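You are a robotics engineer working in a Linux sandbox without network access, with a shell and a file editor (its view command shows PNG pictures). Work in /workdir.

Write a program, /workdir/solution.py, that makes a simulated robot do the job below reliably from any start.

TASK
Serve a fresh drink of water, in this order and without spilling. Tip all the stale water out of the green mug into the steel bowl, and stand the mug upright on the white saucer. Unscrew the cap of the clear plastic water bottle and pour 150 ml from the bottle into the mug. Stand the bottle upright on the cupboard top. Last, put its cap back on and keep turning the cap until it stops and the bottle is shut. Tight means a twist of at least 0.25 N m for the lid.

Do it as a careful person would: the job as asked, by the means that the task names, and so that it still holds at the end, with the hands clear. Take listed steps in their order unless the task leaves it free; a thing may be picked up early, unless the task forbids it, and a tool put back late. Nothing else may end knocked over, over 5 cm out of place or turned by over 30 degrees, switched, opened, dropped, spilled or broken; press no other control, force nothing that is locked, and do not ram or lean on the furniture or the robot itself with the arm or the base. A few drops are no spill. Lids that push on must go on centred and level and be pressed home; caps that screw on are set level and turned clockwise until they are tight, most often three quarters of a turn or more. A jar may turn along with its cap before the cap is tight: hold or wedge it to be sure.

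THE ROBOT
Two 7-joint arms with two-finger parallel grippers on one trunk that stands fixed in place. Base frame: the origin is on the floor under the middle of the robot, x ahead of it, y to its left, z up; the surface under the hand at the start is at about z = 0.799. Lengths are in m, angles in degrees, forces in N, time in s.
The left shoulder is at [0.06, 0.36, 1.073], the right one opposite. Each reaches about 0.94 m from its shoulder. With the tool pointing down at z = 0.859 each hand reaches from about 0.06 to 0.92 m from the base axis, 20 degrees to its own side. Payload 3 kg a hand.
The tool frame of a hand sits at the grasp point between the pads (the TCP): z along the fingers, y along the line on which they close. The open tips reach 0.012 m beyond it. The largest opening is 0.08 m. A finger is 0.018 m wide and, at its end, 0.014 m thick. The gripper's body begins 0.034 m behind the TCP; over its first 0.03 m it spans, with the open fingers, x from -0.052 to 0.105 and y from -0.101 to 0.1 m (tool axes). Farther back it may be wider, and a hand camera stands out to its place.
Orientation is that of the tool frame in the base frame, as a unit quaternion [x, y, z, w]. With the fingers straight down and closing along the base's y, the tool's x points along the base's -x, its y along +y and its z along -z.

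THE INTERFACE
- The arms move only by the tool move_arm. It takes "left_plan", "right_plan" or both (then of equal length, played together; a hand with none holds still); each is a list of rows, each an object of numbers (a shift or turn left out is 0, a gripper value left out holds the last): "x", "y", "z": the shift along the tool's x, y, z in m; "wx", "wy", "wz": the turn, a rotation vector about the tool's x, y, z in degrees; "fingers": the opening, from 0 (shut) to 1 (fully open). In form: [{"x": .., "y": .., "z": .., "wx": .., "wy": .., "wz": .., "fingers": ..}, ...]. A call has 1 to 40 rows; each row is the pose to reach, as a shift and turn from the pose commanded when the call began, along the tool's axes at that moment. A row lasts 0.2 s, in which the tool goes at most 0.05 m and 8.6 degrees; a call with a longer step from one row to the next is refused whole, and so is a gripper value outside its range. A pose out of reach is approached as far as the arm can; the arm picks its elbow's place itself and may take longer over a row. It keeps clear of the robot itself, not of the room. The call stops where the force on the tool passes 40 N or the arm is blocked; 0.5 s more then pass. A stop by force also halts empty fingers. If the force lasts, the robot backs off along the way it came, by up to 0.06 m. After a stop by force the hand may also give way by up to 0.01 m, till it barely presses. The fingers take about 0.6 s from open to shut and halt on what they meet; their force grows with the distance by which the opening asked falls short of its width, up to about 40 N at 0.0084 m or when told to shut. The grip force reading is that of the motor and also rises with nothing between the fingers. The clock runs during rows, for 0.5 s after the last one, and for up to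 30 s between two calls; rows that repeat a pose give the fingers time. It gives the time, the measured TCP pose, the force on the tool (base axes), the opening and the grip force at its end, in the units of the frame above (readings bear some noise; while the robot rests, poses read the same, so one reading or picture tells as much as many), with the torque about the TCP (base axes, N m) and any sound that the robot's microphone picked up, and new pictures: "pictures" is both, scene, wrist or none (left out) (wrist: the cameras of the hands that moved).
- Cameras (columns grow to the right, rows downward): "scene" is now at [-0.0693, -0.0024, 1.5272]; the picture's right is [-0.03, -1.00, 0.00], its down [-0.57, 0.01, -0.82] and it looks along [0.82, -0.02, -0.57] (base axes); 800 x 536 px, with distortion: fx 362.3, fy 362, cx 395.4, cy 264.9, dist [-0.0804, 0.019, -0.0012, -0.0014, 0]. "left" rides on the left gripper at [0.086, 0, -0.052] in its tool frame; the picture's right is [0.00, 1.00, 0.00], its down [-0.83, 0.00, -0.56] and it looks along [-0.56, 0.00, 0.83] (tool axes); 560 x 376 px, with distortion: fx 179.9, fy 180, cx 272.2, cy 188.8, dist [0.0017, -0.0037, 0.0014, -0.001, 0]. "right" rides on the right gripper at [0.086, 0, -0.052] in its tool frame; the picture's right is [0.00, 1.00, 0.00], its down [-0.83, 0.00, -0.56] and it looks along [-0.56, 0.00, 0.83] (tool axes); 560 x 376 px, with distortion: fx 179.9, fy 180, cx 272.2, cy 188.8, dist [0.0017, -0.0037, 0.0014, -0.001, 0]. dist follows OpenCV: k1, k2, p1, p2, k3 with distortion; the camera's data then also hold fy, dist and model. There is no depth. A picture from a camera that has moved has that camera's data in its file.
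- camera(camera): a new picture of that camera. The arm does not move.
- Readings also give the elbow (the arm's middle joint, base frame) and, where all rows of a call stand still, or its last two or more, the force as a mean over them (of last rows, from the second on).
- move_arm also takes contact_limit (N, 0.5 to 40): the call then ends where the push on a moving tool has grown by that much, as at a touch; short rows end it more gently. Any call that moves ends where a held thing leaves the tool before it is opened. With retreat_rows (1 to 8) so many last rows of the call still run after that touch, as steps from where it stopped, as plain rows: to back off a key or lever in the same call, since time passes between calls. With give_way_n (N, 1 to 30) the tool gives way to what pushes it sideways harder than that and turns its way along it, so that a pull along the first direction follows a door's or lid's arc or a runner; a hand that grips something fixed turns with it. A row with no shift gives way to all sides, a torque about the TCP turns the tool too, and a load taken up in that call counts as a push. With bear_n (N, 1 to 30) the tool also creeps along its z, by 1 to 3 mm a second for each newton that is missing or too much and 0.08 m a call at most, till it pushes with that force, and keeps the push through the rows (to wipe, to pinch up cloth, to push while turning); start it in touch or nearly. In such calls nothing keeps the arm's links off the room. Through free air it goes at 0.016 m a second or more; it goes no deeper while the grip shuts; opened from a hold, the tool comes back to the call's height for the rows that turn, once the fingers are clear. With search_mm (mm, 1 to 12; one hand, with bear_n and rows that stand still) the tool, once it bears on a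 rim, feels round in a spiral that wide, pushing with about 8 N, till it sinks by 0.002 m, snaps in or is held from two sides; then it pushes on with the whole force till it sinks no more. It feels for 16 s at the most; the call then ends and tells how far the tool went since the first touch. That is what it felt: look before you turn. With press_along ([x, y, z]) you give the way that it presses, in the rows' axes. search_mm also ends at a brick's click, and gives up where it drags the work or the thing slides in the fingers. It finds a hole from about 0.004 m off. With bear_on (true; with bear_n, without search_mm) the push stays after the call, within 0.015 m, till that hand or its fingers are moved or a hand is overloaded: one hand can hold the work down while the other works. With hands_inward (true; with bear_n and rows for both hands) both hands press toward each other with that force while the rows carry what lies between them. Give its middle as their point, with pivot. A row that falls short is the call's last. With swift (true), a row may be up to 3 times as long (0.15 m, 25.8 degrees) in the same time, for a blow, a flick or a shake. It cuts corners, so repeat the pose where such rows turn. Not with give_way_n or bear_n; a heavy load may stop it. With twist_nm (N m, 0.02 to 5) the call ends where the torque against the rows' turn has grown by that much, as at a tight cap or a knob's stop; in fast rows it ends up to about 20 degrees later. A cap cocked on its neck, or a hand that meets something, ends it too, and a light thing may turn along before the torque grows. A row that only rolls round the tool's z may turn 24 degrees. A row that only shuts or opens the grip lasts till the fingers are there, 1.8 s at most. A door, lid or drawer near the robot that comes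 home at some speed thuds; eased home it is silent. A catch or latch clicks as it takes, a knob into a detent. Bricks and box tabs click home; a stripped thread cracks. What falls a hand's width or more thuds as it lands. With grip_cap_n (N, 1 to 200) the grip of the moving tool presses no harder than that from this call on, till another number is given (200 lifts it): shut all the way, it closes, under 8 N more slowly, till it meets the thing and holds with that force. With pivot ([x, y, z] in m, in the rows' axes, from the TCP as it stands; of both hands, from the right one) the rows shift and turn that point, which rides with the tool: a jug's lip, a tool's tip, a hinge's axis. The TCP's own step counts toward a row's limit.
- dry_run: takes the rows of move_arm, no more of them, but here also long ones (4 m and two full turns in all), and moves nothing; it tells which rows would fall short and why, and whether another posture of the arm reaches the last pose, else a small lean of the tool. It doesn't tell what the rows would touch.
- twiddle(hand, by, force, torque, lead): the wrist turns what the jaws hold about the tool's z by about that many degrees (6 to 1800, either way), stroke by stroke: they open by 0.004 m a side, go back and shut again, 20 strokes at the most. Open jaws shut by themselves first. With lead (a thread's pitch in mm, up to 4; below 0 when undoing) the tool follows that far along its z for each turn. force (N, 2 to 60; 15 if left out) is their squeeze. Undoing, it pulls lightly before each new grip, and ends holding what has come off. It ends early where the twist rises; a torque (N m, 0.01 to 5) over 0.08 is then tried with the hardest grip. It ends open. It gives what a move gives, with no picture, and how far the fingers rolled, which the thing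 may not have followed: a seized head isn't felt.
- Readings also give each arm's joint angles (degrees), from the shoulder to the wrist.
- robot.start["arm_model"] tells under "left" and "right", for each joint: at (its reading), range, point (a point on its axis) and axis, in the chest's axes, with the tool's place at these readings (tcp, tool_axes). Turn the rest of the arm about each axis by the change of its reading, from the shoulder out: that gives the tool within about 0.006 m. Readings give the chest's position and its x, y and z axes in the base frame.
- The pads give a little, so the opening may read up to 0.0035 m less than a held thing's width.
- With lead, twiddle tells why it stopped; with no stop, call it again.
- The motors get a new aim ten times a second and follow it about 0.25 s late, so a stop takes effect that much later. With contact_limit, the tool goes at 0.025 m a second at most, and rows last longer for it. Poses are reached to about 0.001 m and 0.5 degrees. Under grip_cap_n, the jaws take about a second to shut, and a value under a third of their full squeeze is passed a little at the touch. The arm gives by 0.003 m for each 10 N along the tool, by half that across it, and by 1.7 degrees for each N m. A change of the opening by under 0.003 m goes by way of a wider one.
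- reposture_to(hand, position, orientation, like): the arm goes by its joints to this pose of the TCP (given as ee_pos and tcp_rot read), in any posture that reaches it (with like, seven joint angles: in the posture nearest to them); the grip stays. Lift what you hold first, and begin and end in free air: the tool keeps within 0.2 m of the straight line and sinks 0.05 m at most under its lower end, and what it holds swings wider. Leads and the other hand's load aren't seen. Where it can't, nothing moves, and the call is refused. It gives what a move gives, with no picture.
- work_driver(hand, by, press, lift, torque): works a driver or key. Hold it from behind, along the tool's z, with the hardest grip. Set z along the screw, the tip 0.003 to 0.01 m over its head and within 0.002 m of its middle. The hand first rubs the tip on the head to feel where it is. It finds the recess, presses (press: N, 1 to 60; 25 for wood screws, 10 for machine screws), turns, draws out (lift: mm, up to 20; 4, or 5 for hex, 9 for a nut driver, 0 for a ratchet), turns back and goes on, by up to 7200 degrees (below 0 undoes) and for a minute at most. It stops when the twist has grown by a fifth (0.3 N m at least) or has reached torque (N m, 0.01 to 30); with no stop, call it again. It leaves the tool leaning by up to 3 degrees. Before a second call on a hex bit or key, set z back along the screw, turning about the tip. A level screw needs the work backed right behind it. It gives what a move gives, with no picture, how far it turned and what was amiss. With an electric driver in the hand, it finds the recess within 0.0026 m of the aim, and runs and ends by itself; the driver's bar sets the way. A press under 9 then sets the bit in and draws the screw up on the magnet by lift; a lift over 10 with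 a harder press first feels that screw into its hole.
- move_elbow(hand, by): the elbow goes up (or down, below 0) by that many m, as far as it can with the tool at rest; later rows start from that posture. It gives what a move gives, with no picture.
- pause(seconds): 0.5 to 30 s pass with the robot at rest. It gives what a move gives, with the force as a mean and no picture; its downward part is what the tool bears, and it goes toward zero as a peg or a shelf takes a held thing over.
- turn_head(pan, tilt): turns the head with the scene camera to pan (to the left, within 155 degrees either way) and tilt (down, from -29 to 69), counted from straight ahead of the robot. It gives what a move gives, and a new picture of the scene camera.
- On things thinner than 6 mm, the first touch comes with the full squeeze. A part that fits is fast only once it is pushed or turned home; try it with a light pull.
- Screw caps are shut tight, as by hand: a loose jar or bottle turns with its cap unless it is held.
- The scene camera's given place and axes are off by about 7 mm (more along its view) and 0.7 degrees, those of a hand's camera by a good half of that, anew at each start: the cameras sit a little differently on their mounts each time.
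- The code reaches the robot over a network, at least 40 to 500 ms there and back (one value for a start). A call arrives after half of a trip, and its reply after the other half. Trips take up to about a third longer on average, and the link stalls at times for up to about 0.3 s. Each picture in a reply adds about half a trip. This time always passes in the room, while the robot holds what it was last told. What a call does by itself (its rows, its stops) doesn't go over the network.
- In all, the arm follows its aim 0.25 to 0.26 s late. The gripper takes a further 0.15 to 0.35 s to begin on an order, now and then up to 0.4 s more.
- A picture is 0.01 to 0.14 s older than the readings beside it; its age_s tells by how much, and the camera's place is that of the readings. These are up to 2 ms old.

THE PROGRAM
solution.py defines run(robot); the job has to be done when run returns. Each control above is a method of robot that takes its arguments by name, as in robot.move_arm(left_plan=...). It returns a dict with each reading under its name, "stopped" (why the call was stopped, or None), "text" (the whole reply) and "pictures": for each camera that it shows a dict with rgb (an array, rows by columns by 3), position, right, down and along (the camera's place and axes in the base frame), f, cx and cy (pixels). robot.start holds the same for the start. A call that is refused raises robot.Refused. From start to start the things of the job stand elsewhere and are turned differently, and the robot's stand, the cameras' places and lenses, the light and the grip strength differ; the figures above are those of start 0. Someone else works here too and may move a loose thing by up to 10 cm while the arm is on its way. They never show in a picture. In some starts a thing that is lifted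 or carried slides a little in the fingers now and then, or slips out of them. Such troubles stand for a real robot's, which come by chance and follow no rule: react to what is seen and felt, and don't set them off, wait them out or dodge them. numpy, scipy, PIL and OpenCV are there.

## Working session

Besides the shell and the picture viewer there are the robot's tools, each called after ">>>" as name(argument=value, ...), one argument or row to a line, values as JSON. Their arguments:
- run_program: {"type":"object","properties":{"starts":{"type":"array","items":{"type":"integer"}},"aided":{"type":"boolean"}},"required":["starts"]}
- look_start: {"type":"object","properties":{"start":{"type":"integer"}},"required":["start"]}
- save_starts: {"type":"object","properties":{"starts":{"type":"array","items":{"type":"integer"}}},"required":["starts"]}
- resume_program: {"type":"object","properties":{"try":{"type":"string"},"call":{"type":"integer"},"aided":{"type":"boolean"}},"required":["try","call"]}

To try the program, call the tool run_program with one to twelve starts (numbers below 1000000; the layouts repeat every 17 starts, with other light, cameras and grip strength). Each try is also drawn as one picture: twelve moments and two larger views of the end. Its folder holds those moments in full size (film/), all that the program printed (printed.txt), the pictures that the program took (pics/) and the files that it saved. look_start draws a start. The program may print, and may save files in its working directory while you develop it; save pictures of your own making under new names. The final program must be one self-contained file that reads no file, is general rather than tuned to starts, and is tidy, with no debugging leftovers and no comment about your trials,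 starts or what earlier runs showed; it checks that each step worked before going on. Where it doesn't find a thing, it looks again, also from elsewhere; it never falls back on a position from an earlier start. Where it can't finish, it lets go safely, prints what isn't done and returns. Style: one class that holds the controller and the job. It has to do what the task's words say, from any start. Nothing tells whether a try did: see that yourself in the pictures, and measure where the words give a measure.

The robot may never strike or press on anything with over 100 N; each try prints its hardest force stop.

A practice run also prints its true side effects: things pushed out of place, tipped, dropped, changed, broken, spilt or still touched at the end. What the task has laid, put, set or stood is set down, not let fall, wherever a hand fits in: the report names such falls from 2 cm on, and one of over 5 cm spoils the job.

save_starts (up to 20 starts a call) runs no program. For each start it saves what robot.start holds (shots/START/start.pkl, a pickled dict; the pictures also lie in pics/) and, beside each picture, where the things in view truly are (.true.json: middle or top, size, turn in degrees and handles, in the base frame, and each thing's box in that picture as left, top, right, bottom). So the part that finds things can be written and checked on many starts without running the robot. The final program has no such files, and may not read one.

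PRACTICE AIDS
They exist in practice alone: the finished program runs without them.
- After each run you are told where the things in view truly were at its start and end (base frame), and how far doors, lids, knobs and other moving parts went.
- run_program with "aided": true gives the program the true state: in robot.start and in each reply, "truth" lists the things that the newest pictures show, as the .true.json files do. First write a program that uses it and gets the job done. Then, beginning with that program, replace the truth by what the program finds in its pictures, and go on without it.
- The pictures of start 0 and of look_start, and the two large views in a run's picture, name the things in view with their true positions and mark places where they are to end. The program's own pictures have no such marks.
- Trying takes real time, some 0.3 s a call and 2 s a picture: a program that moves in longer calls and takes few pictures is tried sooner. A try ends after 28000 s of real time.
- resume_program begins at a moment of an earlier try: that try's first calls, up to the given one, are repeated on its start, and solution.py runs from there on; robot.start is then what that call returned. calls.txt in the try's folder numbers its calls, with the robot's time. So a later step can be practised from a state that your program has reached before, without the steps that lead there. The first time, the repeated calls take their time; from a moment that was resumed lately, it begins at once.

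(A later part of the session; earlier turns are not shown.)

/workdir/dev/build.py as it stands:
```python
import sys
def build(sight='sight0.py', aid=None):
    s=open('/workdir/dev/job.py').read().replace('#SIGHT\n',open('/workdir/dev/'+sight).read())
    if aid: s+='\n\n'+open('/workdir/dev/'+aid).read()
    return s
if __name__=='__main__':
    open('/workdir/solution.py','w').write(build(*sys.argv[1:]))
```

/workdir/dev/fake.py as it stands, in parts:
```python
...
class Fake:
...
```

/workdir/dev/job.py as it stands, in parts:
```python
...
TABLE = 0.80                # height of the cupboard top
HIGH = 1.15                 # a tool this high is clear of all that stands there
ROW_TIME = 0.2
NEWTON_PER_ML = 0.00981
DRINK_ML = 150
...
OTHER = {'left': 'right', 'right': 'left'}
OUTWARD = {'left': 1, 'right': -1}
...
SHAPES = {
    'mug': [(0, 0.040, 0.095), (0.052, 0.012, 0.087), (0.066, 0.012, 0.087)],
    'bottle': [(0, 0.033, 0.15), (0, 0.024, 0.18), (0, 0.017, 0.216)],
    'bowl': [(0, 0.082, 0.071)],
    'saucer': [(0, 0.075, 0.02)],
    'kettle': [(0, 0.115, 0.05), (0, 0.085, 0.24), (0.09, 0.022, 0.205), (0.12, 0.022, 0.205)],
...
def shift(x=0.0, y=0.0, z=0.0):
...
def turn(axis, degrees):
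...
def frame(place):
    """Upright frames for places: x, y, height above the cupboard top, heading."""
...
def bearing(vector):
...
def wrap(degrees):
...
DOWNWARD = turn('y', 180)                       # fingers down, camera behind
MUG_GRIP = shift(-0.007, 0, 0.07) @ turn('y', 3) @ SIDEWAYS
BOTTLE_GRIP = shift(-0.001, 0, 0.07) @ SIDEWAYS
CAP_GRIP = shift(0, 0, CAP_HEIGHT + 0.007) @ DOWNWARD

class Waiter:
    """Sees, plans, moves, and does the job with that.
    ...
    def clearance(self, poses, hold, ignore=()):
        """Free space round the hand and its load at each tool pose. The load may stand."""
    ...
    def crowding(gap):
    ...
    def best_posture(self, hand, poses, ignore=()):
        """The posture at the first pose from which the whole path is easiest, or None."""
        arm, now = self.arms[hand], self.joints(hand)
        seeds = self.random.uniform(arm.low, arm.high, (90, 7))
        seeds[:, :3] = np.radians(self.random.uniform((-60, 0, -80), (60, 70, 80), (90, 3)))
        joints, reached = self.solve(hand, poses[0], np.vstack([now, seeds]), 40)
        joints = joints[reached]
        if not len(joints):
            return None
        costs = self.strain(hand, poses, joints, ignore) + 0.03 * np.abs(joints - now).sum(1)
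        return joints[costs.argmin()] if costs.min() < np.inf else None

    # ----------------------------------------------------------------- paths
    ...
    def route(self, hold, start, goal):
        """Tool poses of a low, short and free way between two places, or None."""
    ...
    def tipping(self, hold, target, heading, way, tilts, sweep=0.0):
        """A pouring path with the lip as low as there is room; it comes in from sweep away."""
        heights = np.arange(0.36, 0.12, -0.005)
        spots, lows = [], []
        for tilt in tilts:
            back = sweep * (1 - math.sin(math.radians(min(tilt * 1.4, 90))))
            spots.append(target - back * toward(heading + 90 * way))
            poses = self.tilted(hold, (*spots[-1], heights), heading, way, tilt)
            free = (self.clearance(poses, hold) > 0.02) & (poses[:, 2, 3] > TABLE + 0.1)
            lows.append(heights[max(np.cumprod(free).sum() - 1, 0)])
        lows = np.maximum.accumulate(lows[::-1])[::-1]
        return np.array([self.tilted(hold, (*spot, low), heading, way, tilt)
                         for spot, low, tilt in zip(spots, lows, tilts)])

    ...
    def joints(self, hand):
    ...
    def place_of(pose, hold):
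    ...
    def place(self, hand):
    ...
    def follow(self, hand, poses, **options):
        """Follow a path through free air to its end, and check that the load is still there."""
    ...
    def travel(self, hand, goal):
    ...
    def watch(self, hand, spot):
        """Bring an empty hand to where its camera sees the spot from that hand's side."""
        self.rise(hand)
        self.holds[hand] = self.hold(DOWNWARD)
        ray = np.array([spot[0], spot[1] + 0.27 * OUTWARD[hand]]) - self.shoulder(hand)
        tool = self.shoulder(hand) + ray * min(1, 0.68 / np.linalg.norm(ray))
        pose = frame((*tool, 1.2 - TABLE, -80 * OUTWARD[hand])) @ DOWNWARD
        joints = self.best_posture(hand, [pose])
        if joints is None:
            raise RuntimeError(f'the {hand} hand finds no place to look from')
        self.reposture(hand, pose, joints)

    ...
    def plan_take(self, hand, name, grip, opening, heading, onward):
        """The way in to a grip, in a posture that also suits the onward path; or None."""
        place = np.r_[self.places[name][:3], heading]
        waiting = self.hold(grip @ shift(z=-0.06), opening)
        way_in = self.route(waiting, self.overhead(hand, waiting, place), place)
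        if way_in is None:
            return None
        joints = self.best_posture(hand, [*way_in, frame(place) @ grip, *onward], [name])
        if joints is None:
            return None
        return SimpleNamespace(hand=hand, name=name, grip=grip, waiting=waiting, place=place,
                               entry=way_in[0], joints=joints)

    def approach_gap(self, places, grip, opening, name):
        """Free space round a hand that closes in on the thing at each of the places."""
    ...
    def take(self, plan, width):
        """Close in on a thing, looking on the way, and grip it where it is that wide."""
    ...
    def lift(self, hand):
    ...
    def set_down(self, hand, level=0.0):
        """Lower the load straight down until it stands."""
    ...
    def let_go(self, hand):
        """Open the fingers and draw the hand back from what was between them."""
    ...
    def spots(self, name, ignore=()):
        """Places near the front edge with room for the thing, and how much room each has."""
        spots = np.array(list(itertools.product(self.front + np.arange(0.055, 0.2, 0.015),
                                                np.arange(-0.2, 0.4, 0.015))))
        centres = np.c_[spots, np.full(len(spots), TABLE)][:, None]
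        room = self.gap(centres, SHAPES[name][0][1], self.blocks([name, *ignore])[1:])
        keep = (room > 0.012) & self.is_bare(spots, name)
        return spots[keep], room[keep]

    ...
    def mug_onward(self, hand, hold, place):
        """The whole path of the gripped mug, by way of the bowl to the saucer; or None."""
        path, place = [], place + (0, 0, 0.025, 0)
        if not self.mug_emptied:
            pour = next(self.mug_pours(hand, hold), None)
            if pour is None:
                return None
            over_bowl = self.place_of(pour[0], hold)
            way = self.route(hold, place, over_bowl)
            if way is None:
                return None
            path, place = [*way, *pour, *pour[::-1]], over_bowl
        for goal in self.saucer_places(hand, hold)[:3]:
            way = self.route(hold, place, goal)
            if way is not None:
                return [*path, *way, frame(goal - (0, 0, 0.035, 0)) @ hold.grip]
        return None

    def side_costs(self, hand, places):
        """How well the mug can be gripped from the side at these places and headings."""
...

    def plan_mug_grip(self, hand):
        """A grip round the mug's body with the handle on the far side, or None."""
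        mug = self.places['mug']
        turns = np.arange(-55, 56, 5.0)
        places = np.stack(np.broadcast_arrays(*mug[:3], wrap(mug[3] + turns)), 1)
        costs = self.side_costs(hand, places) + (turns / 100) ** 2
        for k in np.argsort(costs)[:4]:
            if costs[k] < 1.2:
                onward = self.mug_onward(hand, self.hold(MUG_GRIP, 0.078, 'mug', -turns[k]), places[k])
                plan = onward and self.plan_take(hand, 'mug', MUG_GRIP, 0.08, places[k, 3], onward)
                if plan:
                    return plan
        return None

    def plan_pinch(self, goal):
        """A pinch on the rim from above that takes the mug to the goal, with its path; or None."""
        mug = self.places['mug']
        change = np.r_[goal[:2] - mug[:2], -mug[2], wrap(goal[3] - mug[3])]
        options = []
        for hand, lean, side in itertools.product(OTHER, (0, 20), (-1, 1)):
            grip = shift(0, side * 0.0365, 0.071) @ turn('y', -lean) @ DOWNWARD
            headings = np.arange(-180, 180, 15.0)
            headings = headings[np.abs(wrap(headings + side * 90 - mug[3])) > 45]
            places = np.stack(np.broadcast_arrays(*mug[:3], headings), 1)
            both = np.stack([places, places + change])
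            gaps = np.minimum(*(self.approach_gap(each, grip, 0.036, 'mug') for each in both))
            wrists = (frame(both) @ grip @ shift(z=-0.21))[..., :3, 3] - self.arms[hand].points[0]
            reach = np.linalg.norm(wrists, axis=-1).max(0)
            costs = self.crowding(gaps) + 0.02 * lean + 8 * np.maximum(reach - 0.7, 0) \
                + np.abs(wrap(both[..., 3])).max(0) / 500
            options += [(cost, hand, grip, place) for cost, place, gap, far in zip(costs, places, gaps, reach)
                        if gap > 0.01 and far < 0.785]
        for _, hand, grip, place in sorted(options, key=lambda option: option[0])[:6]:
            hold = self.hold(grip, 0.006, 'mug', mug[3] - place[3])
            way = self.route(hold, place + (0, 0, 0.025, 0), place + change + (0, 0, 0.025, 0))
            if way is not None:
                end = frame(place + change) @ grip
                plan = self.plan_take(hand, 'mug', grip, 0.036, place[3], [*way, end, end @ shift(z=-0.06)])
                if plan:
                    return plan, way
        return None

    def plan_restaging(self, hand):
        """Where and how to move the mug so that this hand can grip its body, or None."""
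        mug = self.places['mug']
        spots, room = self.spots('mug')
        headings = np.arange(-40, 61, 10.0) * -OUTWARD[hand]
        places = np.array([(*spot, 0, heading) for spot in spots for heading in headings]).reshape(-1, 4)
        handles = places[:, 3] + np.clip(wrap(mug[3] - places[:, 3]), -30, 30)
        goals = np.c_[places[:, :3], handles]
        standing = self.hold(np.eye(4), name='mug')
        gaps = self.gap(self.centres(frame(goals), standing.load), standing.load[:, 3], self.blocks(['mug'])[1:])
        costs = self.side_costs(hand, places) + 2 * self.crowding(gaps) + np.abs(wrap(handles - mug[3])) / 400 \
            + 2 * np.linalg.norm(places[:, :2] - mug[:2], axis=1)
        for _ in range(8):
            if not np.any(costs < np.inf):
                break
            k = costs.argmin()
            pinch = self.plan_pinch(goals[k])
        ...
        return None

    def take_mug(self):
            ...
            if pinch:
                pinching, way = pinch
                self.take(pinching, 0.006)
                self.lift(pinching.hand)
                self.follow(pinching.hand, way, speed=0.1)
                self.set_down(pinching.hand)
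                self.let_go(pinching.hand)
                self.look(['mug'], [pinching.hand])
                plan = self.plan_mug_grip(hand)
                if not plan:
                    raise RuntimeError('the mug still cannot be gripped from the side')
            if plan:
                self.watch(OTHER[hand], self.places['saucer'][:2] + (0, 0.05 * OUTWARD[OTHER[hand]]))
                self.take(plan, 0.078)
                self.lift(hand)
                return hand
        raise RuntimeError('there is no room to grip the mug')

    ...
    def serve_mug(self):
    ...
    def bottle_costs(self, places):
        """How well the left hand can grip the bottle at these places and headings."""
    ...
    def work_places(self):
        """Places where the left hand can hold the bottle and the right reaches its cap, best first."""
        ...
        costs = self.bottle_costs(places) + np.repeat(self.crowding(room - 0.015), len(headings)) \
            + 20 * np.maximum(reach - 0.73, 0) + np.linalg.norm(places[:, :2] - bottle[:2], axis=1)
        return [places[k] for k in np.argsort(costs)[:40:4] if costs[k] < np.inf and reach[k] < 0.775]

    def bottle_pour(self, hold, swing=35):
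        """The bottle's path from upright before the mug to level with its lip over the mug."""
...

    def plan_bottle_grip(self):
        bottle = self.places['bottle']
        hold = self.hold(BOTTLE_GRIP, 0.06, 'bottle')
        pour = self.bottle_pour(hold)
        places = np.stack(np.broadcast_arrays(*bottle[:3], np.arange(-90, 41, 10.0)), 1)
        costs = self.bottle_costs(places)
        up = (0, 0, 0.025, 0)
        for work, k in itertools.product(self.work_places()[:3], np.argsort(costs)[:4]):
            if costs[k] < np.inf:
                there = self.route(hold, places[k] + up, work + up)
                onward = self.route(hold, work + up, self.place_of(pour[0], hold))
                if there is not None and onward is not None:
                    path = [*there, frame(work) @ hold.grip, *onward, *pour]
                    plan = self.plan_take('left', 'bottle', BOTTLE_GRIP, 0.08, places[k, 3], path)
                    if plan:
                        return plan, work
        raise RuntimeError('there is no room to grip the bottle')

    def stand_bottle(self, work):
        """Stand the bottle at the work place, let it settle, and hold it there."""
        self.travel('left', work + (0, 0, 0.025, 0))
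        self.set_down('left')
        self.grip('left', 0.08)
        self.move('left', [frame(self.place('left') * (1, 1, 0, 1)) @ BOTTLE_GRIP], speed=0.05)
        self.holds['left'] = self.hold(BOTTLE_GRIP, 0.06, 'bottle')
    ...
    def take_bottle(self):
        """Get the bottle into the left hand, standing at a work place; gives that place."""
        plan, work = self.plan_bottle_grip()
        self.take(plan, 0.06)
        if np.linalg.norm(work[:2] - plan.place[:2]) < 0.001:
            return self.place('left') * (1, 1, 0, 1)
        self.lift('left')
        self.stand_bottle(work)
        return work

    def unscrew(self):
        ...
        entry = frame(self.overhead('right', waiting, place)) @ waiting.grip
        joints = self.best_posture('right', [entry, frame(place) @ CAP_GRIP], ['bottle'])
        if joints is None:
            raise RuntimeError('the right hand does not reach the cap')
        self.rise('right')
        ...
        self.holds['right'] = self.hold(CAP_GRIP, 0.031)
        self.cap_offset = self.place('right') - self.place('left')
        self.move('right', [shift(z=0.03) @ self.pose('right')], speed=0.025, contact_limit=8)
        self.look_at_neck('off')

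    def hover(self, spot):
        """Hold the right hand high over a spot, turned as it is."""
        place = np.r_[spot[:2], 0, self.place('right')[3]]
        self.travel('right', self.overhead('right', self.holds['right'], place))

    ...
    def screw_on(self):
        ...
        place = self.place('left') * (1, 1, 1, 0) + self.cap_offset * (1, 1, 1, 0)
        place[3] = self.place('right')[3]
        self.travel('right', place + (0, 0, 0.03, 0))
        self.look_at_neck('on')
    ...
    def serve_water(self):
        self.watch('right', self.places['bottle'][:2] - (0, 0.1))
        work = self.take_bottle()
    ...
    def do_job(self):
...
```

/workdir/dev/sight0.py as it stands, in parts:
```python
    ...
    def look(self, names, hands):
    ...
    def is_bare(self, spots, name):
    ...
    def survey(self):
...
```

```bash
cd /workdir/dev; python3 - <<'E'
s=open('job.py').read()
s=s.replace("""                self.look(['mug'], [pinching.hand])
                plan = self.plan_mug_grip(hand)
""","""                self.look(['mug'], [pinching.hand])
                if pinching.hand != hand:
                    self.watch(pinching.hand, MIDDLE)
                plan = self.plan_mug_grip(hand)
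""")
s=s.replace("""                self.watch(OTHER[hand], self.places['saucer'][:2] + (0, 0.05 * OUTWARD[OTHER[hand]]))
                self.take(plan, 0.078)
                self.lift(hand)
""","""                self.take(plan, 0.078)
                self.lift(hand)
                self.watch(OTHER[hand], self.places['saucer'])
""")
s=s.replace("ROW_TIME = 0.2\n","MIDDLE = (0.68, 0.06)       # where the hands look when they survey the cupboard top\nROW_TIME = 0.2\n")
s=s.replace("np.arange(0.055, 0.2, 0.015),\n","np.arange(0.04, 0.2, 0.012),\n").replace("np.arange(-0.2, 0.4, 0.015)","np.arange(-0.2, 0.4, 0.012)")
s=s.replace("""        keep = (room > 0.012) & self.is_bare(spots, name)
        return spots[keep], room[keep]""","""        keep = (room > 0.008) & self.is_bare(spots, name)
        room = np.minimum(room, spots[:, 0] - self.front - SHAPES[name][0][1] + 0.015)
        return spots[keep], room[keep]""")
s=s.replace("""        place = np.r_[spot[:2], 0, self.place('right')[3]]
""","""        place = np.r_[spot[:2], 0, self.place('right')[3] + np.degrees(self.joints('right')[0, 6]) + 70]
""")
s=s.replace("""        place[3] = self.place('right')[3]
        self.travel""","""        place[3] = self.cap_heading
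        self.travel""")
s=s.replace("""        self.cap_offset = self.place('right') - self.place('left')
""","""        self.cap_offset = self.place('right') - self.place('left')
        self.cap_heading = self.place('right')[3]
""")
open('job.py','w').write(s)
E
python3 fake.py v 7 8 14 6 2>&1 | grep -v -E '^(tilt|turn|seat|after|the twist)'
```

```text
   repo left [0.68 0.33 1.2 ] [  4.  11.  -2.  85.   0.  84. -77.] gap 0.397 zmin 1.200
   repo right [ 0.68 -0.21  1.2 ] [  8.  15.   7.  80.  -2.  85. -65.] gap 0.397 zmin 1.200
   repo left [0.662 0.237 1.15 ] [13. 10. -2. 95.  0. 76. 11.] gap 0.124 zmin 1.150
   grip left 0.006 [0.662 0.237 0.871] [ 13.  27.  -1. 113.   1.  40.  11.]
   down mug [0.633 0.28  0.8  ] 50 [  -5.   27.   15.  113.  -10.   41. -105.]
   repo left [0.68 0.33 1.2 ] [-10.  11.  14.  85.  -3.  84. -75.] gap 0.111 zmin 1.150
   repo right [0.493 0.164 1.15 ] [  18.    8.   40.  119. -127.   50.  -45.] gap 0.053 zmin 1.150
   grip right 0.078 [0.626 0.278 0.87 ] [  33.   65.   30.   74. -151.   59.  -44.]
   repo left [0.657 0.137 1.2  ] [  6.  15.  17.  80.  -4.  85. -57.] gap 0.148 zmin 1.200
   down mug [ 0.657 -0.133  0.806] 21 [   6.   34.   25.  128. -143.   79.  -23.]
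   repo right [ 0.615 -0.274  1.2  ] [ -0.  -0.   9. 100.   0.  80. -71.] gap 0.091 zmin 1.150
   repo left [0.576 0.143 1.15 ] [ -4. -15.  18. 143. 133.  54.  38.] gap 0.105 zmin 1.150
   grip left 0.06 [0.614 0.097 0.87 ] [ -2.  33.  16. 131. 140.  71.   4.]
   down bottle [0.645 0.076 0.8  ] 0 [  0.  36.  17. 124. 141.  68.   5.]
   grip left 0.06 [0.644 0.077 0.87 ] [  0.  36.  17. 124. 141.  68.   5.]
   repo right [0.605 0.046 1.15 ] [  7.  28.  41.  75. -18.  84.   1.] gap 0.129 zmin 1.150
   grip right 0.0305 [0.645 0.076 1.016] [ 12.  42.  37.  73. -25.  73.   4.]
   down bottle [0.645 0.076 0.8  ] 0 [  0.  36.  17. 124. 141.  67.   5.]
   grip left 0.06 [0.644 0.077 0.87 ] [  0.  36.  17. 124. 141.  67.   5.]
7 cpu 14.2 sim 373 margin 13.1 ('right', 5, 51) {'mug': 0.25, 'bottle': 0.045} []
   repo left [0.68 0.33 1.2 ] [ -1.  11.   5.  85.  -1.  84. -77.] gap 0.376 zmin 1.179
   repo right [ 0.68 -0.21  1.2 ] [ 10.  15.   5.  80.  -1.  85. -66.] gap 0.397 zmin 1.200
   repo right [ 0.663 -0.045  1.15 ] [ 54.  27. -36.  75.  16.  83.  19.] gap 0.078 zmin 1.149
   grip right 0.006 [ 0.681 -0.036  0.871] [ 51.  44. -29.  89.  25.  53.  13.]
   down mug [0.681 0.004 0.8  ] 40 [ 68.  50. -46.  90.  40.  58. 115.]
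   repo right [ 0.616 -0.013  1.15 ] [  33.    1.    1.  124. -146.   36.  -28.] gap 0.014 zmin 1.118
   grip right 0.078 [0.674 0.002 0.87 ] [  34.   39.    1.  113. -158.   61.  -11.]
   repo left [0.691 0.112 1.2  ] [ 19.  24.   3.  66.  -1.  90. -58.] gap 0.148 zmin 1.200
   down mug [ 0.691 -0.158  0.806] 3 [  33.   36.   -3.  118. -122.   71.  -21.]
   repo right [ 0.625 -0.022  1.2  ] [-16.  37.  71.  72. -35.  94. -31.] gap 0.098 zmin 1.130
   repo left [0.61 0.38 1.15] [-19. -14.   6. 144. 125.  56.  40.] gap 0.101 zmin 1.150
   grip left 0.06 [0.624 0.348 0.87 ] [-18.  28.   6. 139. 136.  79.   7.]
   down bottle [0.645 0.076 0.8  ] -20 [ -1.  36.  18. 124. 141.  67.   5.]
   grip left 0.06 [0.644 0.077 0.87 ] [ -1.  36.  18. 124. 141.  67.   5.]
   repo right [0.605 0.046 1.15 ] [  7.  28.  41.  75. -18.  84.   1.] gap 0.129 zmin 1.150
   grip right 0.0305 [0.645 0.076 1.016] [ 12.  42.  37.  73. -25.  73.   4.]
   down bottle [0.645 0.076 0.8  ] -20 [ -1.  36.  18. 124. 141.  67.   5.]
   grip left 0.06 [0.644 0.077 0.87 ] [ -1.  36.  18. 124. 141.  67.   5.]
8 cpu 6.2 sim 358 margin 0.0 ('right', 7, 32) {'mug': 0.1, 'bottle': 0.032} ['repo gap 0.014']
   repo left [0.68 0.33 1.2 ] [  4.  11.  -2.  85.   0.  84. -77.] gap 0.356 zmin 1.158
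   repo right [ 0.68 -0.21  1.2 ] [ 15.  15.  -1.  80.   0.  85. -67.] gap 0.397 zmin 1.200
   repo left [0.695 0.117 1.15 ] [  67.   67. -102.   70.   71.  108.   -8.] gap 0.030 zmin 1.050
   grip left 0.006 [0.752 0.096 0.871] [ 64.  86. -85.  72.  84.  87.  -8.]
   down mug [0.755 0.064 0.8  ] -30 [ 70.  87. -87.  74.  87.  88. 117.]
   repo left [0.68 0.33 1.2 ] [ 59.  25. -72.  84.  24.  88. -92.] gap 0.019 zmin 1.150
   repo right [0.621 0.024 1.15 ] [   2.   11.   44.  118. -118.   61.  -51.] gap 0.111 zmin 1.150
   grip right 0.078 [0.748 0.065 0.87 ] [  16.   60.   31.   86. -143.   72.  -44.]
   repo left [0.689 0.159 1.2  ] [ 45.  23. -36.  72.  13.  88. -70.] gap 0.102 zmin 1.190
   down mug [ 0.689 -0.111  0.806] -33 [   2.   40.   30.  121. -146.   78.  -28.]
   repo right [ 0.65  -0.021  1.2  ] [-11.  42.  71.  63. -40.  98. -32.] gap 0.097 zmin 1.150
   repo left [0.614 0.389 1.15 ] [-12. -13.  -1. 143. 124.  56.  40.] gap 0.107 zmin 1.150
   grip left 0.06 [0.666 0.359 0.87 ] [-12.  32.  -0. 131. 137.  77.  12.]
   down bottle [0.683 0.028 0.8  ] -20 [  8.  41.  13. 113. 145.  63.   8.]
   grip left 0.06 [0.682 0.029 0.87 ] [  8.  41.  13. 113. 145.  63.   8.]
   repo right [ 0.637 -0.     1.15 ] [  9.  26.  30.  75. -13.  83.  -6.] gap 0.124 zmin 1.148
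   grip right 0.0305 [0.683 0.028 1.016] [ 13.  40.  28.  72. -18.  72.  -4.]
   down bottle [0.683 0.028 0.8  ] -20 [  8.  41.  13. 113. 145.  63.   8.]
   grip left 0.06 [0.682 0.029 0.87 ] [  8.  41.  13. 113. 145.  63.   8.]
14 cpu 8.1 sim 368 margin 1.8 ('left', 7, 31) {'mug': 0.1, 'bottle': 0.045} ['repo gap 0.019']
   repo left [0.68 0.33 1.2 ] [  4.  11.  -2.  85.   0.  84. -77.] gap 0.390 zmin 1.184
   repo right [ 0.68 -0.21  1.2 ] [ 14.  15.  -0.  80.   0.  85. -66.] gap 0.397 zmin 1.200
   repo left [0.62  0.208 1.15 ] [ 16.   3.  -1. 103.   0.  74.  30.] gap 0.133 zmin 1.150
   grip left 0.006 [0.62  0.208 0.871] [ 16.  22.  -1. 121.   1.  37.  30.]
   down mug [0.621 0.244 0.8  ] 60 [ 11.  21.   4. 123.  -2.  36.  -3.]
   repo left [0.68 0.33 1.2 ] [  2.  11.   1.  85.  -0.  84. -77.] gap 0.132 zmin 1.150
   repo right [0.514 0.147 1.15 ] [  58.    5.   -8.  118. -152.   33.  -22.] gap 0.063 zmin 1.150
   grip right 0.078 [0.615 0.24  0.87 ] [  54.   53.   -6.   86. -159.   46.  -10.]
   repo left [0.656 0.301 1.2  ] [  4.   7.   2.  91.  -0.  82. -74.] gap 0.148 zmin 1.200
   down mug [0.656 0.031 0.806] 28 [  55.   40.  -14.  111. -132.   60.  -15.]
   repo right [0.617 0.03  1.2  ] [ 20.  26.  22.  65.  -9.  90. -40.] gap 0.073 zmin 1.150
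Trouble: there is no room to grip the bottle
   repo right [0.617 0.03  1.2  ] [ 20.  26.  22.  65.  -9.  90. -40.] gap 0.123 zmin 1.200
Trouble: there is no room to grip the bottle
   repo right [0.617 0.03  1.2  ] [ 20.  26.  22.  65.  -9.  90. -40.] gap 0.123 zmin 1.200
Trouble: there is no room to grip the bottle
   repo right [0.617 0.03  1.2  ] [ 20.  26.  22.  65.  -9.  90. -40.] gap 0.123 zmin 1.200
Trouble: there is no room to grip the bottle
   repo right [0.617 0.03  1.2  ] [ 20.  26.  22.  65.  -9.  90. -40.] gap 0.123 zmin 1.200
Trouble: there is no room to grip the bottle
   repo right [0.617 0.03  1.2  ] [ 20.  26.  22.  65.  -9.  90. -40.] gap 0.123 zmin 1.200
Trouble: there is no room to grip the bottle
   repo right [0.617 0.03  1.2  ] [ 20.  26.  22.  65.  -9.  90. -40.] gap 0.123 zmin 1.200
Trouble: there is no room to grip the bottle
not done
6 cpu 93.7 sim 114 margin 5.3 ('right', 5, 44) {'mug': 0.1} []
```

```bash
cd /workdir/dev; python3 - <<'E'
s=open('job.py').read()
def rep(a,b,n=1):
    global s
    assert s.count(a)>=1,a
    s=s.replace(a,b)
rep("HIGH = 1.15                 #","HIGH = 1.2                  #")
rep('''        """The posture at the first pose from which the whole path is easiest, or None."""''','''        """The posture at the first pose from which the whole path is easiest, and its strain."""''')
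rep("""        if not len(joints):
            return None
        costs = self.strain(hand, poses, joints, ignore) + 0.03 * np.abs(joints - now).sum(1)
        return joints[costs.argmin()] if costs.min() < np.inf else None
""","""        if not len(joints):
            return None, np.inf
        costs = self.strain(hand, poses, joints, ignore) + 0.03 * np.abs(joints - now).sum(1)
        return joints[costs.argmin()], costs.min()
""")
rep("""        pose = frame((*tool, 1.2 - TABLE, -80 * OUTWARD[hand])) @ DOWNWARD
        joints = self.best_posture(hand, [pose])
        if joints is None:
""","""        pose = frame((*tool, HIGH - TABLE, -80 * OUTWARD[hand])) @ DOWNWARD
        joints, strain = self.best_posture(hand, [pose])
        if strain == np.inf:
""")
rep("""        joints = self.best_posture(hand, [*way_in, frame(place) @ grip, *onward], [name])
        if joints is None:
            return None
        return SimpleNamespace(hand=hand, name=name, grip=grip, waiting=waiting, place=place,
                               entry=way_in[0], joints=joints)
""","""        joints, strain = self.best_posture(hand, [*way_in, frame(place) @ grip, *onward], [name])
        if strain == np.inf:
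            return None
        return SimpleNamespace(hand=hand, name=name, grip=grip, waiting=waiting, place=place,
                               entry=way_in[0], joints=joints, onward=onward, cost=strain)

    @staticmethod
    def cheapest(planner, options, tries):
        \"\"\"The best plan that the planner makes of a few options: each a cost and its arguments.\"\"\"
        best = None
        for cost, *arguments in sorted(options, key=lambda option: option[0])[:tries]:
            if cost == np.inf or (best and best.cost < cost + 0.5):
                break
            plan = planner(*arguments)
            if plan:
                plan.cost += cost
                best = plan if best is None or plan.cost < best.cost else best
        return best
""")
a=s.index("    def plan_mug_grip(self, hand):"); b=s.index("    def plan_restaging(self, hand):")
s=s[:a]+'''    def plan_mug_grip(self, hand):
        """A grip round the mug's body with the handle on the far side, or None."""
        def planner(place):
            onward = self.mug_onward(hand, self.hold(MUG_GRIP, 0.078, 'mug', mug[3] - place[3]), place)
            return onward and self.plan_take(hand, 'mug', MUG_GRIP, 0.08, place[3], onward)

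        mug = self.places['mug']
        turns = np.arange(-56, 57, 7.0)
        places = np.stack(np.broadcast_arrays(*mug[:3], wrap(mug[3] + turns)), 1)
        costs = self.side_costs(hand, places) + (turns / 100) ** 2
        return self.cheapest(planner, [option for option in zip(costs, places) if option[0] < 1.2], 4)

    def plan_pinch(self, goal):
        """A pinch on the rim from above that takes the mug to the goal, or None."""
        def planner(hand, grip, place):
            hold = self.hold(grip, 0.006, 'mug', mug[3] - place[3])
            way = self.route(hold, place + LIFT, place + change + LIFT)
            plan = way is not None and self.plan_take(hand, 'mug', grip, 0.036, place[3], way)
            if plan:
                plan.cost += 5 * np.ptp(way[:, 2, 3])
            return plan

        mug = self.places['mug']
        change = np.r_[goal[:2] - mug[:2], -mug[2], wrap(goal[3] - mug[3])]
        options = []
        for hand, lean, side in itertools.product(OTHER, (0, 20), (-1, 1)):
            grip = shift(0, side * 0.0365, 0.071) @ turn('y', -lean) @ DOWNWARD
            headings = np.arange(-240, 240, 15.0)
            headings = headings[np.abs(wrap(headings + side * 90 - mug[3])) > 45]
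            places = np.stack(np.broadcast_arrays(*mug[:3], headings), 1)
            both = np.stack([places, places + change])
            gaps = np.minimum(*(self.approach_gap(each, grip, 0.036, 'mug') for each in both))
            wrists = (frame(both) @ grip @ shift(z=-0.21))[..., :3, 3] - self.arms[hand].points[0]
            reach = np.linalg.norm(wrists, axis=-1).max(0)
            wound = np.abs(OUTWARD[hand] * (both[..., 3] - bearing(wrists)) + 45).max(0)
            costs = self.crowding(gaps) + 0.02 * lean + 8 * np.maximum(reach - 0.7, 0) + (wound / 200) ** 4
            costs[(gaps < 0.01) | (reach > 0.785) | (wound > 160)] = np.inf
            options += [(cost, hand, grip, place) for cost, place in zip(costs, places)]
        return self.cheapest(planner, options, 6)

'''+s[b:]
rep("""            + 2 * np.linalg.norm(places[:, :2] - mug[:2], axis=1)
""","""            + 2 * np.linalg.norm(places[:, :2] - mug[:2], axis=1) + 2 * (places[:, 1] > self.places['bottle'][1])
""")
rep("""                pinching, way = pinch
                self.take(pinching, 0.006)
                self.lift(pinching.hand)
                self.follow(pinching.hand, way, speed=0.1)
                self.set_down(pinching.hand)
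                self.let_go(pinching.hand)
                self.look(['mug'], [pinching.hand])
                if pinching.hand != hand:
                    self.watch(pinching.hand, MIDDLE)
""","""                self.take(pinch, 0.006)
                self.lift(pinch.hand)
                self.follow(pinch.hand, pinch.onward, speed=0.1)
                self.set_down(pinch.hand)
                self.let_go(pinch.hand)
                self.look(['mug'], [pinch.hand])
                if pinch.hand != hand:
                    self.watch(pinch.hand, MIDDLE)
""")
rep("path, place = [], place + (0, 0, 0.025, 0)","path, place = [], place + LIFT")
rep("CAP_GRIP = shift","LIFT = np.array([0, 0, 0.025, 0])               # how high things are carried\nCAP_GRIP = shift")
a=s.index("    def plan_bottle_grip(self):"); b=s.index("    def stand_bottle(self, work):")
s=s[:a]+'''    def plan_bottle_grip(self):
        """A grip on the bottle for the left hand, with the place to open it at."""
        def planner(place, work):
            there = self.route(hold, place + LIFT, work + LIFT)
            onward = self.route(hold, work + LIFT, self.place_of(pour[0], hold))
            if there is None or onward is None:
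                return None
            path = [*there, frame(work) @ hold.grip, *onward, *pour]
            plan = self.plan_take('left', 'bottle', BOTTLE_GRIP, 0.08, place[3], path)
            if plan:
                plan.work = work
            return plan

        hold = self.hold(BOTTLE_GRIP, 0.06, 'bottle')
        pour = self.bottle_pour(hold)
        places = np.stack(np.broadcast_arrays(*self.places['bottle'][:3], np.arange(-90, 41, 10.0)), 1)
        options = [(cost + 0.1 * rank, place, work) for cost, place in zip(self.bottle_costs(places), places)
                   for rank, work in enumerate(self.work_places())]
        plan = self.cheapest(planner, options, 10)
        if plan is None:
            raise RuntimeError('there is no room to grip the bottle')
        return plan

'''+s[b:]
rep("""        options = [(cost + 0.1 * rank, place, work) for cost, place in zip(self.bottle_costs(places), places)
                   for rank, work in enumerate(self.work_places())]
""","""        options = [(cost + 0.1 * rank, place, work) for rank, work in enumerate(self.work_places())
                   for cost, place in zip(self.bottle_costs(places), places)]
""")
rep("""        plan, work = self.plan_bottle_grip()
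        self.take(plan, 0.06)
        if np.linalg.norm(work[:2] - plan.place[:2]) < 0.001:
            return self.place('left') * (1, 1, 0, 1)
        self.lift('left')
        self.stand_bottle(work)
        return work
""","""        plan = self.plan_bottle_grip()
        self.take(plan, 0.06)
        if np.linalg.norm(plan.work[:2] - plan.place[:2]) > 0.001:
            self.lift('left')
            self.stand_bottle(plan.work)
        return self.place('left') * (1, 1, 0, 1)
""")
rep("self.travel('left', work + (0, 0, 0.025, 0))","self.travel('left', work + LIFT)")
rep("""        joints = self.best_posture('right', [entry, frame(place) @ CAP_GRIP], ['bottle'])
        if joints is None:
""","""        joints, strain = self.best_posture('right', [entry, frame(place) @ CAP_GRIP], ['bottle'])
        if strain == np.inf:
""")
rep("self.watch('right', self.places['bottle'][:2] - (0, 0.1))","self.watch('right', MIDDLE)")
open('job.py','w').write(s)
E
cat > all.sh <<'E'
(python3 fake.py q 0 1 2 3 4 5 6 7 8 > /tmp/a.txt 2>&1 & python3 fake.py q 9 10 11 12 13 14 15 16 > /tmp/b.txt 2>&1; wait; cat /tmp/a.txt /tmp/b.txt)
E
export OMP_NUM_THREADS=1; bash all.sh
```

```text
0 cpu 15.9 sim 368 margin 6.0 ('right', 5, 57) {'mug': 0.095, 'bottle': 0.032} []
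1 cpu 8.4 sim 366 margin 13.9 ('right', 5, 61) {'mug': 0.095, 'bottle': 0.032} []
2 cpu 12.9 sim 365 margin 10.7 ('right', 5, 61) {'mug': 0.1, 'bottle': 0.032} []
3 cpu 9.7 sim 336 margin 12.5 ('right', 5, 30) {'mug': 0.1, 'bottle': 0.032} []
4 cpu 7.6 sim 362 margin 14.3 ('right', 5, 47) {'mug': 0.1, 'bottle': 0.032} []
5 cpu 10.1 sim 363 margin 4.0 ('right', 5, 58) {'mug': 0.095, 'bottle': 0.032} []
6 cpu 77.6 sim 88 margin 0.0 ('right', 5, 13) {'mug': 0.1} ['Trouble: there is no room to grip the bottle', 'Trouble: there is no room to grip the bottle', 'Trouble: there is no room to grip the bottle', 'Trouble: there is no room to grip the bottle', 'Trouble: there is no room to grip the bottle']
7 cpu 19.2 sim 370 margin 4.9 ('right', 5, 54) {'mug': 0.1, 'bottle': 0.045} []
8 cpu 10.7 sim 368 margin 10.7 ('right', 5, 51) {'mug': 0.1, 'bottle': 0.032} []
9 cpu 8.3 sim 363 margin 13.3 ('right', 5, 55) {'mug': 0.095, 'bottle': 0.032} []
10 cpu 8.1 sim 374 margin 11.7 ('right', 5, 62) {'mug': 0.1, 'bottle': 0.045} []
11 cpu 6.6 sim 341 margin 11.4 ('right', 5, 31) {'mug': 0.095, 'bottle': 0.032} []
12 cpu 17.7 sim 367 margin 6.6 ('right', 5, 54) {'mug': 0.095, 'bottle': 0.032} []
13 cpu 7.8 sim 335 margin 7.6 ('right', 5, 28) {'mug': 0.1, 'bottle': 0.032} []
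14 cpu 10.7 sim 375 margin 12.4 ('right', 5, 84) {'mug': 0.1, 'bottle': 0.045} []
15 cpu 13.7 sim 362 margin 2.5 ('right', 5, 42) {'mug': 0.1, 'bottle': 0.032} []
16 cpu 13.5 sim 362 margin 9.9 ('right', 5, 57) {'mug': 0.095, 'bottle': 0.032} []
```

```bash
cd /workdir/dev; export OMP_NUM_THREADS=1; cat > dbg.py <<'E'
from fake import *
f=Fake(6); W=Waiter(f); f.W=W
W.survey(); W.serve_mug(); W.watch('right',MIDDLE)
print(W.places)
wp=W.work_places(); print(wp)
hold=W.hold(BOTTLE_GRIP,0.06,'bottle'); pour=W.bottle_pour(hold)
print(pour[:,:3,3], W.clearance(pour,hold))
places = np.stack(np.broadcast_arrays(*W.places['bottle'][:3], np.arange(-90, 41, 10.0)), 1); print(W.bottle_costs(places))
print(W.best_posture('left',pour))
for w in wp[:3]:
    print(w, W.route(hold,places[7]+LIFT,w+LIFT) is None, W.route(hold,w+LIFT,W.place_of(pour[0],hold)) is None, W.best_posture('left',[frame(w)@hold.grip]))
E
python3 dbg.py
```

```text
   repo left [0.68 0.33 1.2 ] [  4.  11.  -2.  85.   0.  84. -77.] gap 0.390 zmin 1.184
   repo right [ 0.68 -0.21  1.2 ] [ 14.  15.  -0.  80.   0.  85. -66.] gap 0.397 zmin 1.200
   repo right [0.512 0.148 1.2  ] [  58.    2.  -10.  114. -157.   24.  -21.] gap 0.070 zmin 1.200
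   grip right 0.078 [0.605 0.239 0.87 ] [  56.   51.   -8.   89. -164.   46.   -4.]
   repo left [0.656 0.301 1.2  ] [  6.   7.  -1.  91.   0.  82. -74.] gap 0.148 zmin 1.200
   down mug [0.656 0.031 0.806] 59 [  58.   41.  -17.  110. -131.   58.  -14.]
   repo right [ 0.68 -0.21  1.2 ] [ 34.  16. -25.  80.   7.  85. -70.] gap 0.092 zmin 1.192
{'mug': array([ 0.656,  0.031,  0.006, 59.272]), 'bowl': array([0.864, 0.054, 0.   , 0.   ]), 'saucer': array([0.656, 0.031, 0.   , 0.   ]), 'bottle': array([0.619, 0.402, 0.   , 0.   ]), 'kettle': array([  0.831,   0.348,   0.   , -90.   ])}
[array([  0.633,  -0.128,   0.   , -20.   ]), array([  0.645,  -0.128,   0.   , -20.   ]), array([  0.657,  -0.128,   0.   , -10.   ]), array([  0.621,  -0.14 ,   0.   , -20.   ]), array([  0.621,  -0.128,   0.   , -20.   ])]
[[ 0.507 -0.041  0.902]
 [ 0.512 -0.039  0.904]
 [ 0.516 -0.037  0.901]
 [ 0.52  -0.035  0.905]
 [ 0.523 -0.033  0.905]
 [ 0.526 -0.031  0.9  ]
 [ 0.529 -0.03   0.907]
 [ 0.531 -0.029  0.915]
 [ 0.532 -0.029  0.918]
 [ 0.532 -0.029  0.917]
 [ 0.531 -0.029  0.917]
 [ 0.529 -0.03   0.918]
 [ 0.527 -0.031  0.914]
 [ 0.523 -0.033  0.9  ]
 [ 0.52  -0.035  0.902]
 [ 0.517 -0.036  0.915]
 [ 0.516 -0.037  0.922]
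 [ 0.515 -0.037  0.929]
 [ 0.515 -0.037  0.942]] [0.036 0.032 0.029 0.026 0.024 0.022 0.022 0.024 0.024 0.021 0.021 0.022 0.022 0.023 0.02  0.024 0.022 0.02  0.023]
[0.984 0.722 0.5   0.32  0.18  0.08  0.022 0.005 0.028 0.092 0.197 0.343 0.529 0.756]
(array([0.118, 0.48 , 0.436, 2.365, 2.495, 1.186, 0.039]), np.float64(0.17026099482759238))
[  0.633  -0.128   0.    -20.   ] False False (array([ 0.79 ,  0.781,  0.009,  1.811, -2.63 ,  1.083, -0.264]), np.float64(0.5822572947558725))
[  0.645  -0.128   0.    -20.   ] False False (array([ 0.775,  0.8  ,  0.008,  1.774, -2.642,  1.062, -0.266]), np.float64(0.6074928724514708))
[  0.657  -0.128   0.    -10.   ] False False (array([ 0.388,  0.923,  0.485,  1.724, -2.635,  1.268, -0.597]), np.float64(0.519836893349973))
```

```bash
cd /workdir/dev; export OMP_NUM_THREADS=1; python3 - <<'E'
s=open('job.py').read()
def rep(a,b,n=1):
    global s
    assert s.count(a)>=1,a
    s=s.replace(a,b)
rep("""            + 20 * np.maximum(reach - 0.73, 0) + np.linalg.norm(places[:, :2] - bottle[:2], axis=1)
        return [places[k] for k in np.argsort(costs)[:40:4] if costs[k] < np.inf and reach[k] < 0.775]
""","""            + 30 * np.maximum(reach - 0.73, 0) + np.linalg.norm(places[:, :2] - bottle[:2], axis=1) \\
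            + 2 * (places[:, 1] < self.places['mug'][1])
        costs[reach > 0.778] = np.inf
        return [places[k] for k in np.argsort(costs)[:12:3] if costs[k] < np.inf]
""")
rep("(poses[:, 2, 3] > TABLE + 0.1)","(poses[:, 2, 3] > TABLE + 0.115)")
open('job.py','w').write(s)
E
python3 fake.py v 6 7 9 12 2>&1 | grep -v -E '^(tilt|turn|seat|after|the twist)'
```

```text
   repo left [0.68 0.33 1.2 ] [  4.  11.  -2.  85.   0.  84. -77.] gap 0.390 zmin 1.184
   repo right [ 0.68 -0.21  1.2 ] [ 14.  15.  -0.  80.   0.  85. -66.] gap 0.397 zmin 1.200
   repo right [0.512 0.148 1.2  ] [  58.    2.  -10.  114. -157.   24.  -21.] gap 0.070 zmin 1.200
   grip right 0.078 [0.605 0.239 0.87 ] [  56.   51.   -8.   89. -164.   46.   -4.]
   repo left [0.656 0.301 1.2  ] [  6.   7.  -1.  91.   0.  82. -74.] gap 0.148 zmin 1.200
   down mug [0.656 0.031 0.806] 59 [  58.   41.  -17.  110. -131.   58.  -14.]
   repo right [ 0.68 -0.21  1.2 ] [ 34.  16. -25.  80.   7.  85. -70.] gap 0.092 zmin 1.192
   repo left [0.606 0.428 1.2  ] [-12. -20.  -2. 141. 128.  45.  42.] gap 0.123 zmin 1.195
   grip left 0.06 [0.618 0.402 0.87 ] [-13.  27.  -2. 142. 144.  81.   8.]
   down bottle [0.621 0.16  0.8  ] -20 [  0.  30.   9. 136. 148.  75.   4.]
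   grip left 0.06 [0.62  0.161 0.87 ] [  0.  30.   9. 136. 148.  75.   4.]
   repo right [0.559 0.102 1.2  ] [ 25.  27.  27.  65. -12.  91.   4.] gap 0.100 zmin 1.183
   grip right 0.0305 [0.621 0.16  1.016] [ 30.  48.  23.  57. -18.  78.   5.]
   down bottle [0.621 0.16  0.8  ] -20 [  1.  30.   9. 136. 148.  75.   4.]
   grip left 0.06 [0.62  0.161 0.87 ] [  1.  30.   9. 136. 148.  75.   4.]
6 cpu 7.4 sim 340 margin 0.0 ('right', 5, 13) {'mug': 0.1, 'bottle': 0.047} []
   repo left [0.68 0.33 1.2 ] [  4.  11.  -2.  85.   0.  84. -77.] gap 0.397 zmin 1.200
   repo right [ 0.68 -0.21  1.2 ] [  8.  15.   7.  80.  -2.  85. -65.] gap 0.397 zmin 1.200
   repo left [0.662 0.237 1.2  ] [-5. 10. 19. 87. -3. 83. 14.] gap 0.149 zmin 1.198
   grip left 0.006 [0.662 0.236 0.871] [ -3.  28.  16. 113. -11.  41.  19.]
   down mug [ 0.621 -0.008  0.8  ] 50 [  5.  48.  35.  87. -31.  56. -71.]
   repo left [0.68 0.33 1.2 ] [-34.  14.  43.  85. -10.  84. -71.] gap 0.149 zmin 1.200
   repo right [ 0.556 -0.025  1.2  ] [  16.  -13.   19.  131. -139.   31.  -32.] gap 0.096 zmin 1.200
   grip right 0.078 [ 0.614 -0.01   0.87 ] [  19.   34.   18.  126. -159.   71.  -17.]
   repo left [0.657 0.137 1.2  ] [-15.  19.  43.  80. -13.  86. -52.] gap 0.148 zmin 1.200
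   down mug [ 0.657 -0.133  0.806] 26 [  18.   32.   14.  127. -140.   75.  -19.]
   repo right [ 0.68 -0.21  1.2 ] [  2.  15.  14.  80.  -4.  85. -64.] gap 0.107 zmin 1.196
   repo left [0.576 0.143 1.2  ] [ -8. -20.  22. 141. 129.  51.  47.] gap 0.091 zmin 1.186
   grip left 0.06 [0.614 0.097 0.87 ] [ -6.  34.  20. 131. 139.  70.   3.]
   down bottle [0.645 0.076 0.8  ] 0 [ -4.  37.  21. 124. 140.  66.   4.]
   grip left 0.06 [0.644 0.077 0.87 ] [ -4.  37.  21. 124. 140.  66.   4.]
   repo right [0.605 0.046 1.2  ] [ 10.  29.  40.  65. -18.  92.   1.] gap 0.139 zmin 1.194
   grip right 0.0305 [0.645 0.076 1.016] [ 12.  41.  36.  73. -24.  73.   3.]
   down bottle [0.645 0.076 0.8  ] 0 [ -4.  37.  21. 124. 140.  66.   4.]
   grip left 0.06 [0.644 0.077 0.87 ] [ -4.  37.  21. 124. 140.  66.   4.]
7 cpu 18.2 sim 369 margin 4.9 ('right', 5, 54) {'mug': 0.1, 'bottle': 0.047} []
   repo left [0.68 0.33 1.2 ] [  4.  11.  -2.  85.   0.  84. -77.] gap 0.380 zmin 1.180
   repo right [ 0.68 -0.21  1.2 ] [ 10.  15.   4.  80.  -1.  85. -66.] gap 0.397 zmin 1.200
   repo right [ 0.705 -0.145  1.2  ] [ 13.  11.   4.  91.  10.  61. -32.] gap 0.143 zmin 1.198
   grip right 0.006 [ 0.844 -0.09   0.871] [ 15.  58.   4.  63.   9.  41. -34.]
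   down mug [ 0.695 -0.02   0.8  ] 4 [ 27.  36.   4. 105.   8.  20. -22.]
   repo right [ 0.628 -0.017  1.2  ] [  -2.    1.   41.  119. -117.   48.  -51.] gap 0.100 zmin 1.180
   grip right 0.078 [ 0.688 -0.02   0.87 ] [   8.   46.   31.  111. -147.   76.  -33.]
   repo left [0.699 0.127 1.2  ] [ 21.  25.  -1.  65.   0.  90. -60.] gap 0.150 zmin 1.200
   down mug [ 0.741 -0.158  0.806] -16 [   2.   46.   28.  110. -135.   81.  -34.]
   repo right [ 0.68 -0.21  1.2 ] [-17.  18.  37.  80. -11.  86. -60.] gap 0.117 zmin 1.185
   repo left [0.62  0.236 1.2  ] [ -8. -16.  12. 138. 128.  48.  44.] gap 0.111 zmin 1.199
   grip left 0.06 [0.666 0.198 0.87 ] [ -6.  33.  11. 128. 141.  71.   7.]
   down bottle [ 0.695 -0.008  0.8  ] -20 [  7.  46.  16. 104. 132.  60.  14.]
   grip left 0.06 [ 0.694 -0.007  0.87 ] [  7.  46.  16. 104. 132.  60.  14.]
   repo right [ 0.655 -0.03   1.2  ] [  5.  28.  35.  65. -16.  91.  -8.] gap 0.160 zmin 1.200
   grip right 0.0305 [ 0.695 -0.008  1.016] [  7.  39.  32.  75. -21.  71.  -6.]
   down bottle [ 0.695 -0.008  0.8  ] -20 [  7.  46.  16. 104. 132.  60.  14.]
   grip left 0.06 [ 0.694 -0.007  0.87 ] [  7.  46.  16. 104. 132.  60.  14.]
9 cpu 5.9 sim 364 margin 13.3 ('right', 5, 55) {'mug': 0.095, 'bottle': 0.047} []
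   repo left [0.68 0.33 1.2 ] [ -1.  11.   5.  85.  -1.  84. -77.] gap 0.397 zmin 1.200
   repo right [ 0.68 -0.21  1.2 ] [ 12.  15.   1.  80.  -0.  85. -66.] gap 0.397 zmin 1.200
   repo right [ 0.634 -0.04   1.2  ] [ 12.  20.  22.  74.  -8.  87. -57.] gap 0.137 zmin 1.197
   grip right 0.006 [ 0.634 -0.04   0.871] [ 13.  34.  18. 102. -14.  46. -52.]
   down mug [ 0.671 -0.044  0.8  ] 40 [ 19.  36.  12.  98. -10.  47. -18.]
   repo right [ 0.604 -0.05   1.2  ] [   2.   -8.   31.  126. -129.   36.  -39.] gap 0.093 zmin 1.200
   grip right 0.078 [ 0.664 -0.045  0.87 ] [   8.   40.   26.  120. -155.   73.  -25.]
   repo left [0.694 0.114 1.2  ] [ 17.  25.   5.  65.  -2.  90. -58.] gap 0.152 zmin 1.200
   down mug [ 0.769 -0.185  0.806] 19 [   3.   43.   20.  109. -143.   71.  -28.]
   repo right [ 0.68 -0.21  1.2 ] [ -5.  16.  22.  80.  -6.  85. -63.] gap 0.124 zmin 1.192
   repo left [0.669 0.356 1.2  ] [-27.  -9.  19. 131. 126.  50.  45.] gap 0.125 zmin 1.198
   grip left 0.06 [0.721 0.326 0.87 ] [-23.  38.  17. 121. 137.  66.   8.]
   down bottle [ 0.695 -0.008  0.8  ] -30 [ -2.  48.  26. 104. 128.  55.  10.]
   grip left 0.06 [ 0.694 -0.007  0.87 ] [ -2.  48.  26. 104. 128.  55.  10.]
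   repo right [ 0.655 -0.03   1.2  ] [ 14.  26.  22.  65.  -9.  90. -11.] gap 0.144 zmin 1.200
   grip right 0.0305 [ 0.695 -0.008  1.016] [ 15.  37.  20.  75. -13.  70. -10.]
   down bottle [ 0.695 -0.008  0.8  ] -30 [ -2.  49.  26. 104. 128.  55.  10.]
   grip left 0.06 [ 0.694 -0.007  0.87 ] [ -2.  49.  26. 104. 128.  55.  10.]
12 cpu 14.2 sim 367 margin 6.6 ('right', 5, 54) {'mug': 0.095, 'bottle': 0.047} []
```

```bash
cd /workdir/dev; df -h /workdir | tail -1; cat > aid.py <<'E'
import pickle, time, sys, traceback
np.set_printoptions(precision=4, suppress=True, linewidth=200)


class Logged:
    def __init__(s, robot):
        s._r = robot; s._log = open('log.txt', 'w'); s._n = 0; s._t0 = time.time(); s.W = None; s._last = {}; s._tr = {}
    def __getattr__(s, n):
        f = getattr(s._r, n)
        if not callable(f) or n == 'Refused': return f
        def g(**kw):
            names = [fr.name for fr in traceback.extract_stack()[:-1] if fr.name not in ('call', 'move', 'run', 'do_job', 'snap', 'picture', 'follow')][-3:]
            r = f(**kw); s._n += 1; s._last.update(r); L = s._last
            h = kw.get('hand') or ('left' if 'left_plan' in kw else 'right' if 'right_plan' in kw else None)
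            line = '%3d w%4.0f t%6.1f %-9s %-45s' % (s._n, time.time() - s._t0, L.get('t', 0), n[:9], '/'.join(names))
            if h: line += ' %s p%s q%s F%s w%.4f' % (h[0], L[h + '_ee_pos'], [round(v) for v in L[h + '_joint angles']], L[h + '_contact_force'], L[h + '_gripper_width'])
            if n == 'pause': line += ' %s L%s R%s' % (kw['seconds'], L.get('left_mean force'), L.get('right_mean force'))
            if r.get('stopped'): line += ' STOP ' + r['stopped'][:110]
            for t in r['text'].split('\n'):
                if t.startswith(('heard', 'fingers rolled', 'strokes')) or 'went since' in t or 'short' in t or 'fell' in t: line += ' | ' + t[:130]
            T = r.get('truth') or []
            if isinstance(T, dict): T = T['things']
            for t in T:
                if t['name'] in ('mug', 'water bottle', 'lid', 'saucer', 'steel bowl'):
                    v = (t['centre'], t['yaw'], t['tilt'], {k: x for k, x in t.items() if k not in ('name', 'centre', 'yaw', 'tilt', 'size', 'box', 'handles', 'foot_top_z')})
                    if s._tr.get(t['name']) != v: line += '\n            %s %s' % (t['name'], v); s._tr[t['name']] = v
            s._log.write(line + '\n'); s._log.flush()
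            for cam, p in r.get('pictures', {}).items():
                d = dict(p); d['png'] = cv2.imencode('.png', d.pop('rgb'))[1]; d['truth'] = T; d['cam'] = cam; d['where'] = names
                d['read'] = {k: v for k, v in L.items() if k not in ('pictures', 'text', 'truth')}
                d['places'] = {k: v.copy() for k, v in s.W.places.items()}; d['holds'] = {k: dict(vars(v)) for k, v in s.W.holds.items()}
                pickle.dump(d, open('p%03d_%s.pkl' % (s._n, cam), 'wb'))
            return r
        return g


def run(robot):
    robot = Logged(robot)
    robot._last.update(robot.start)
    pickle.dump(robot.start, open('start.pkl', 'wb'))
    robot.W = Waiter(robot)
    robot.W.do_job()
E
python3 build.py sight0.py aid.py
```

```text
/dev/vda        252G  1.5G   80G   2% /
```

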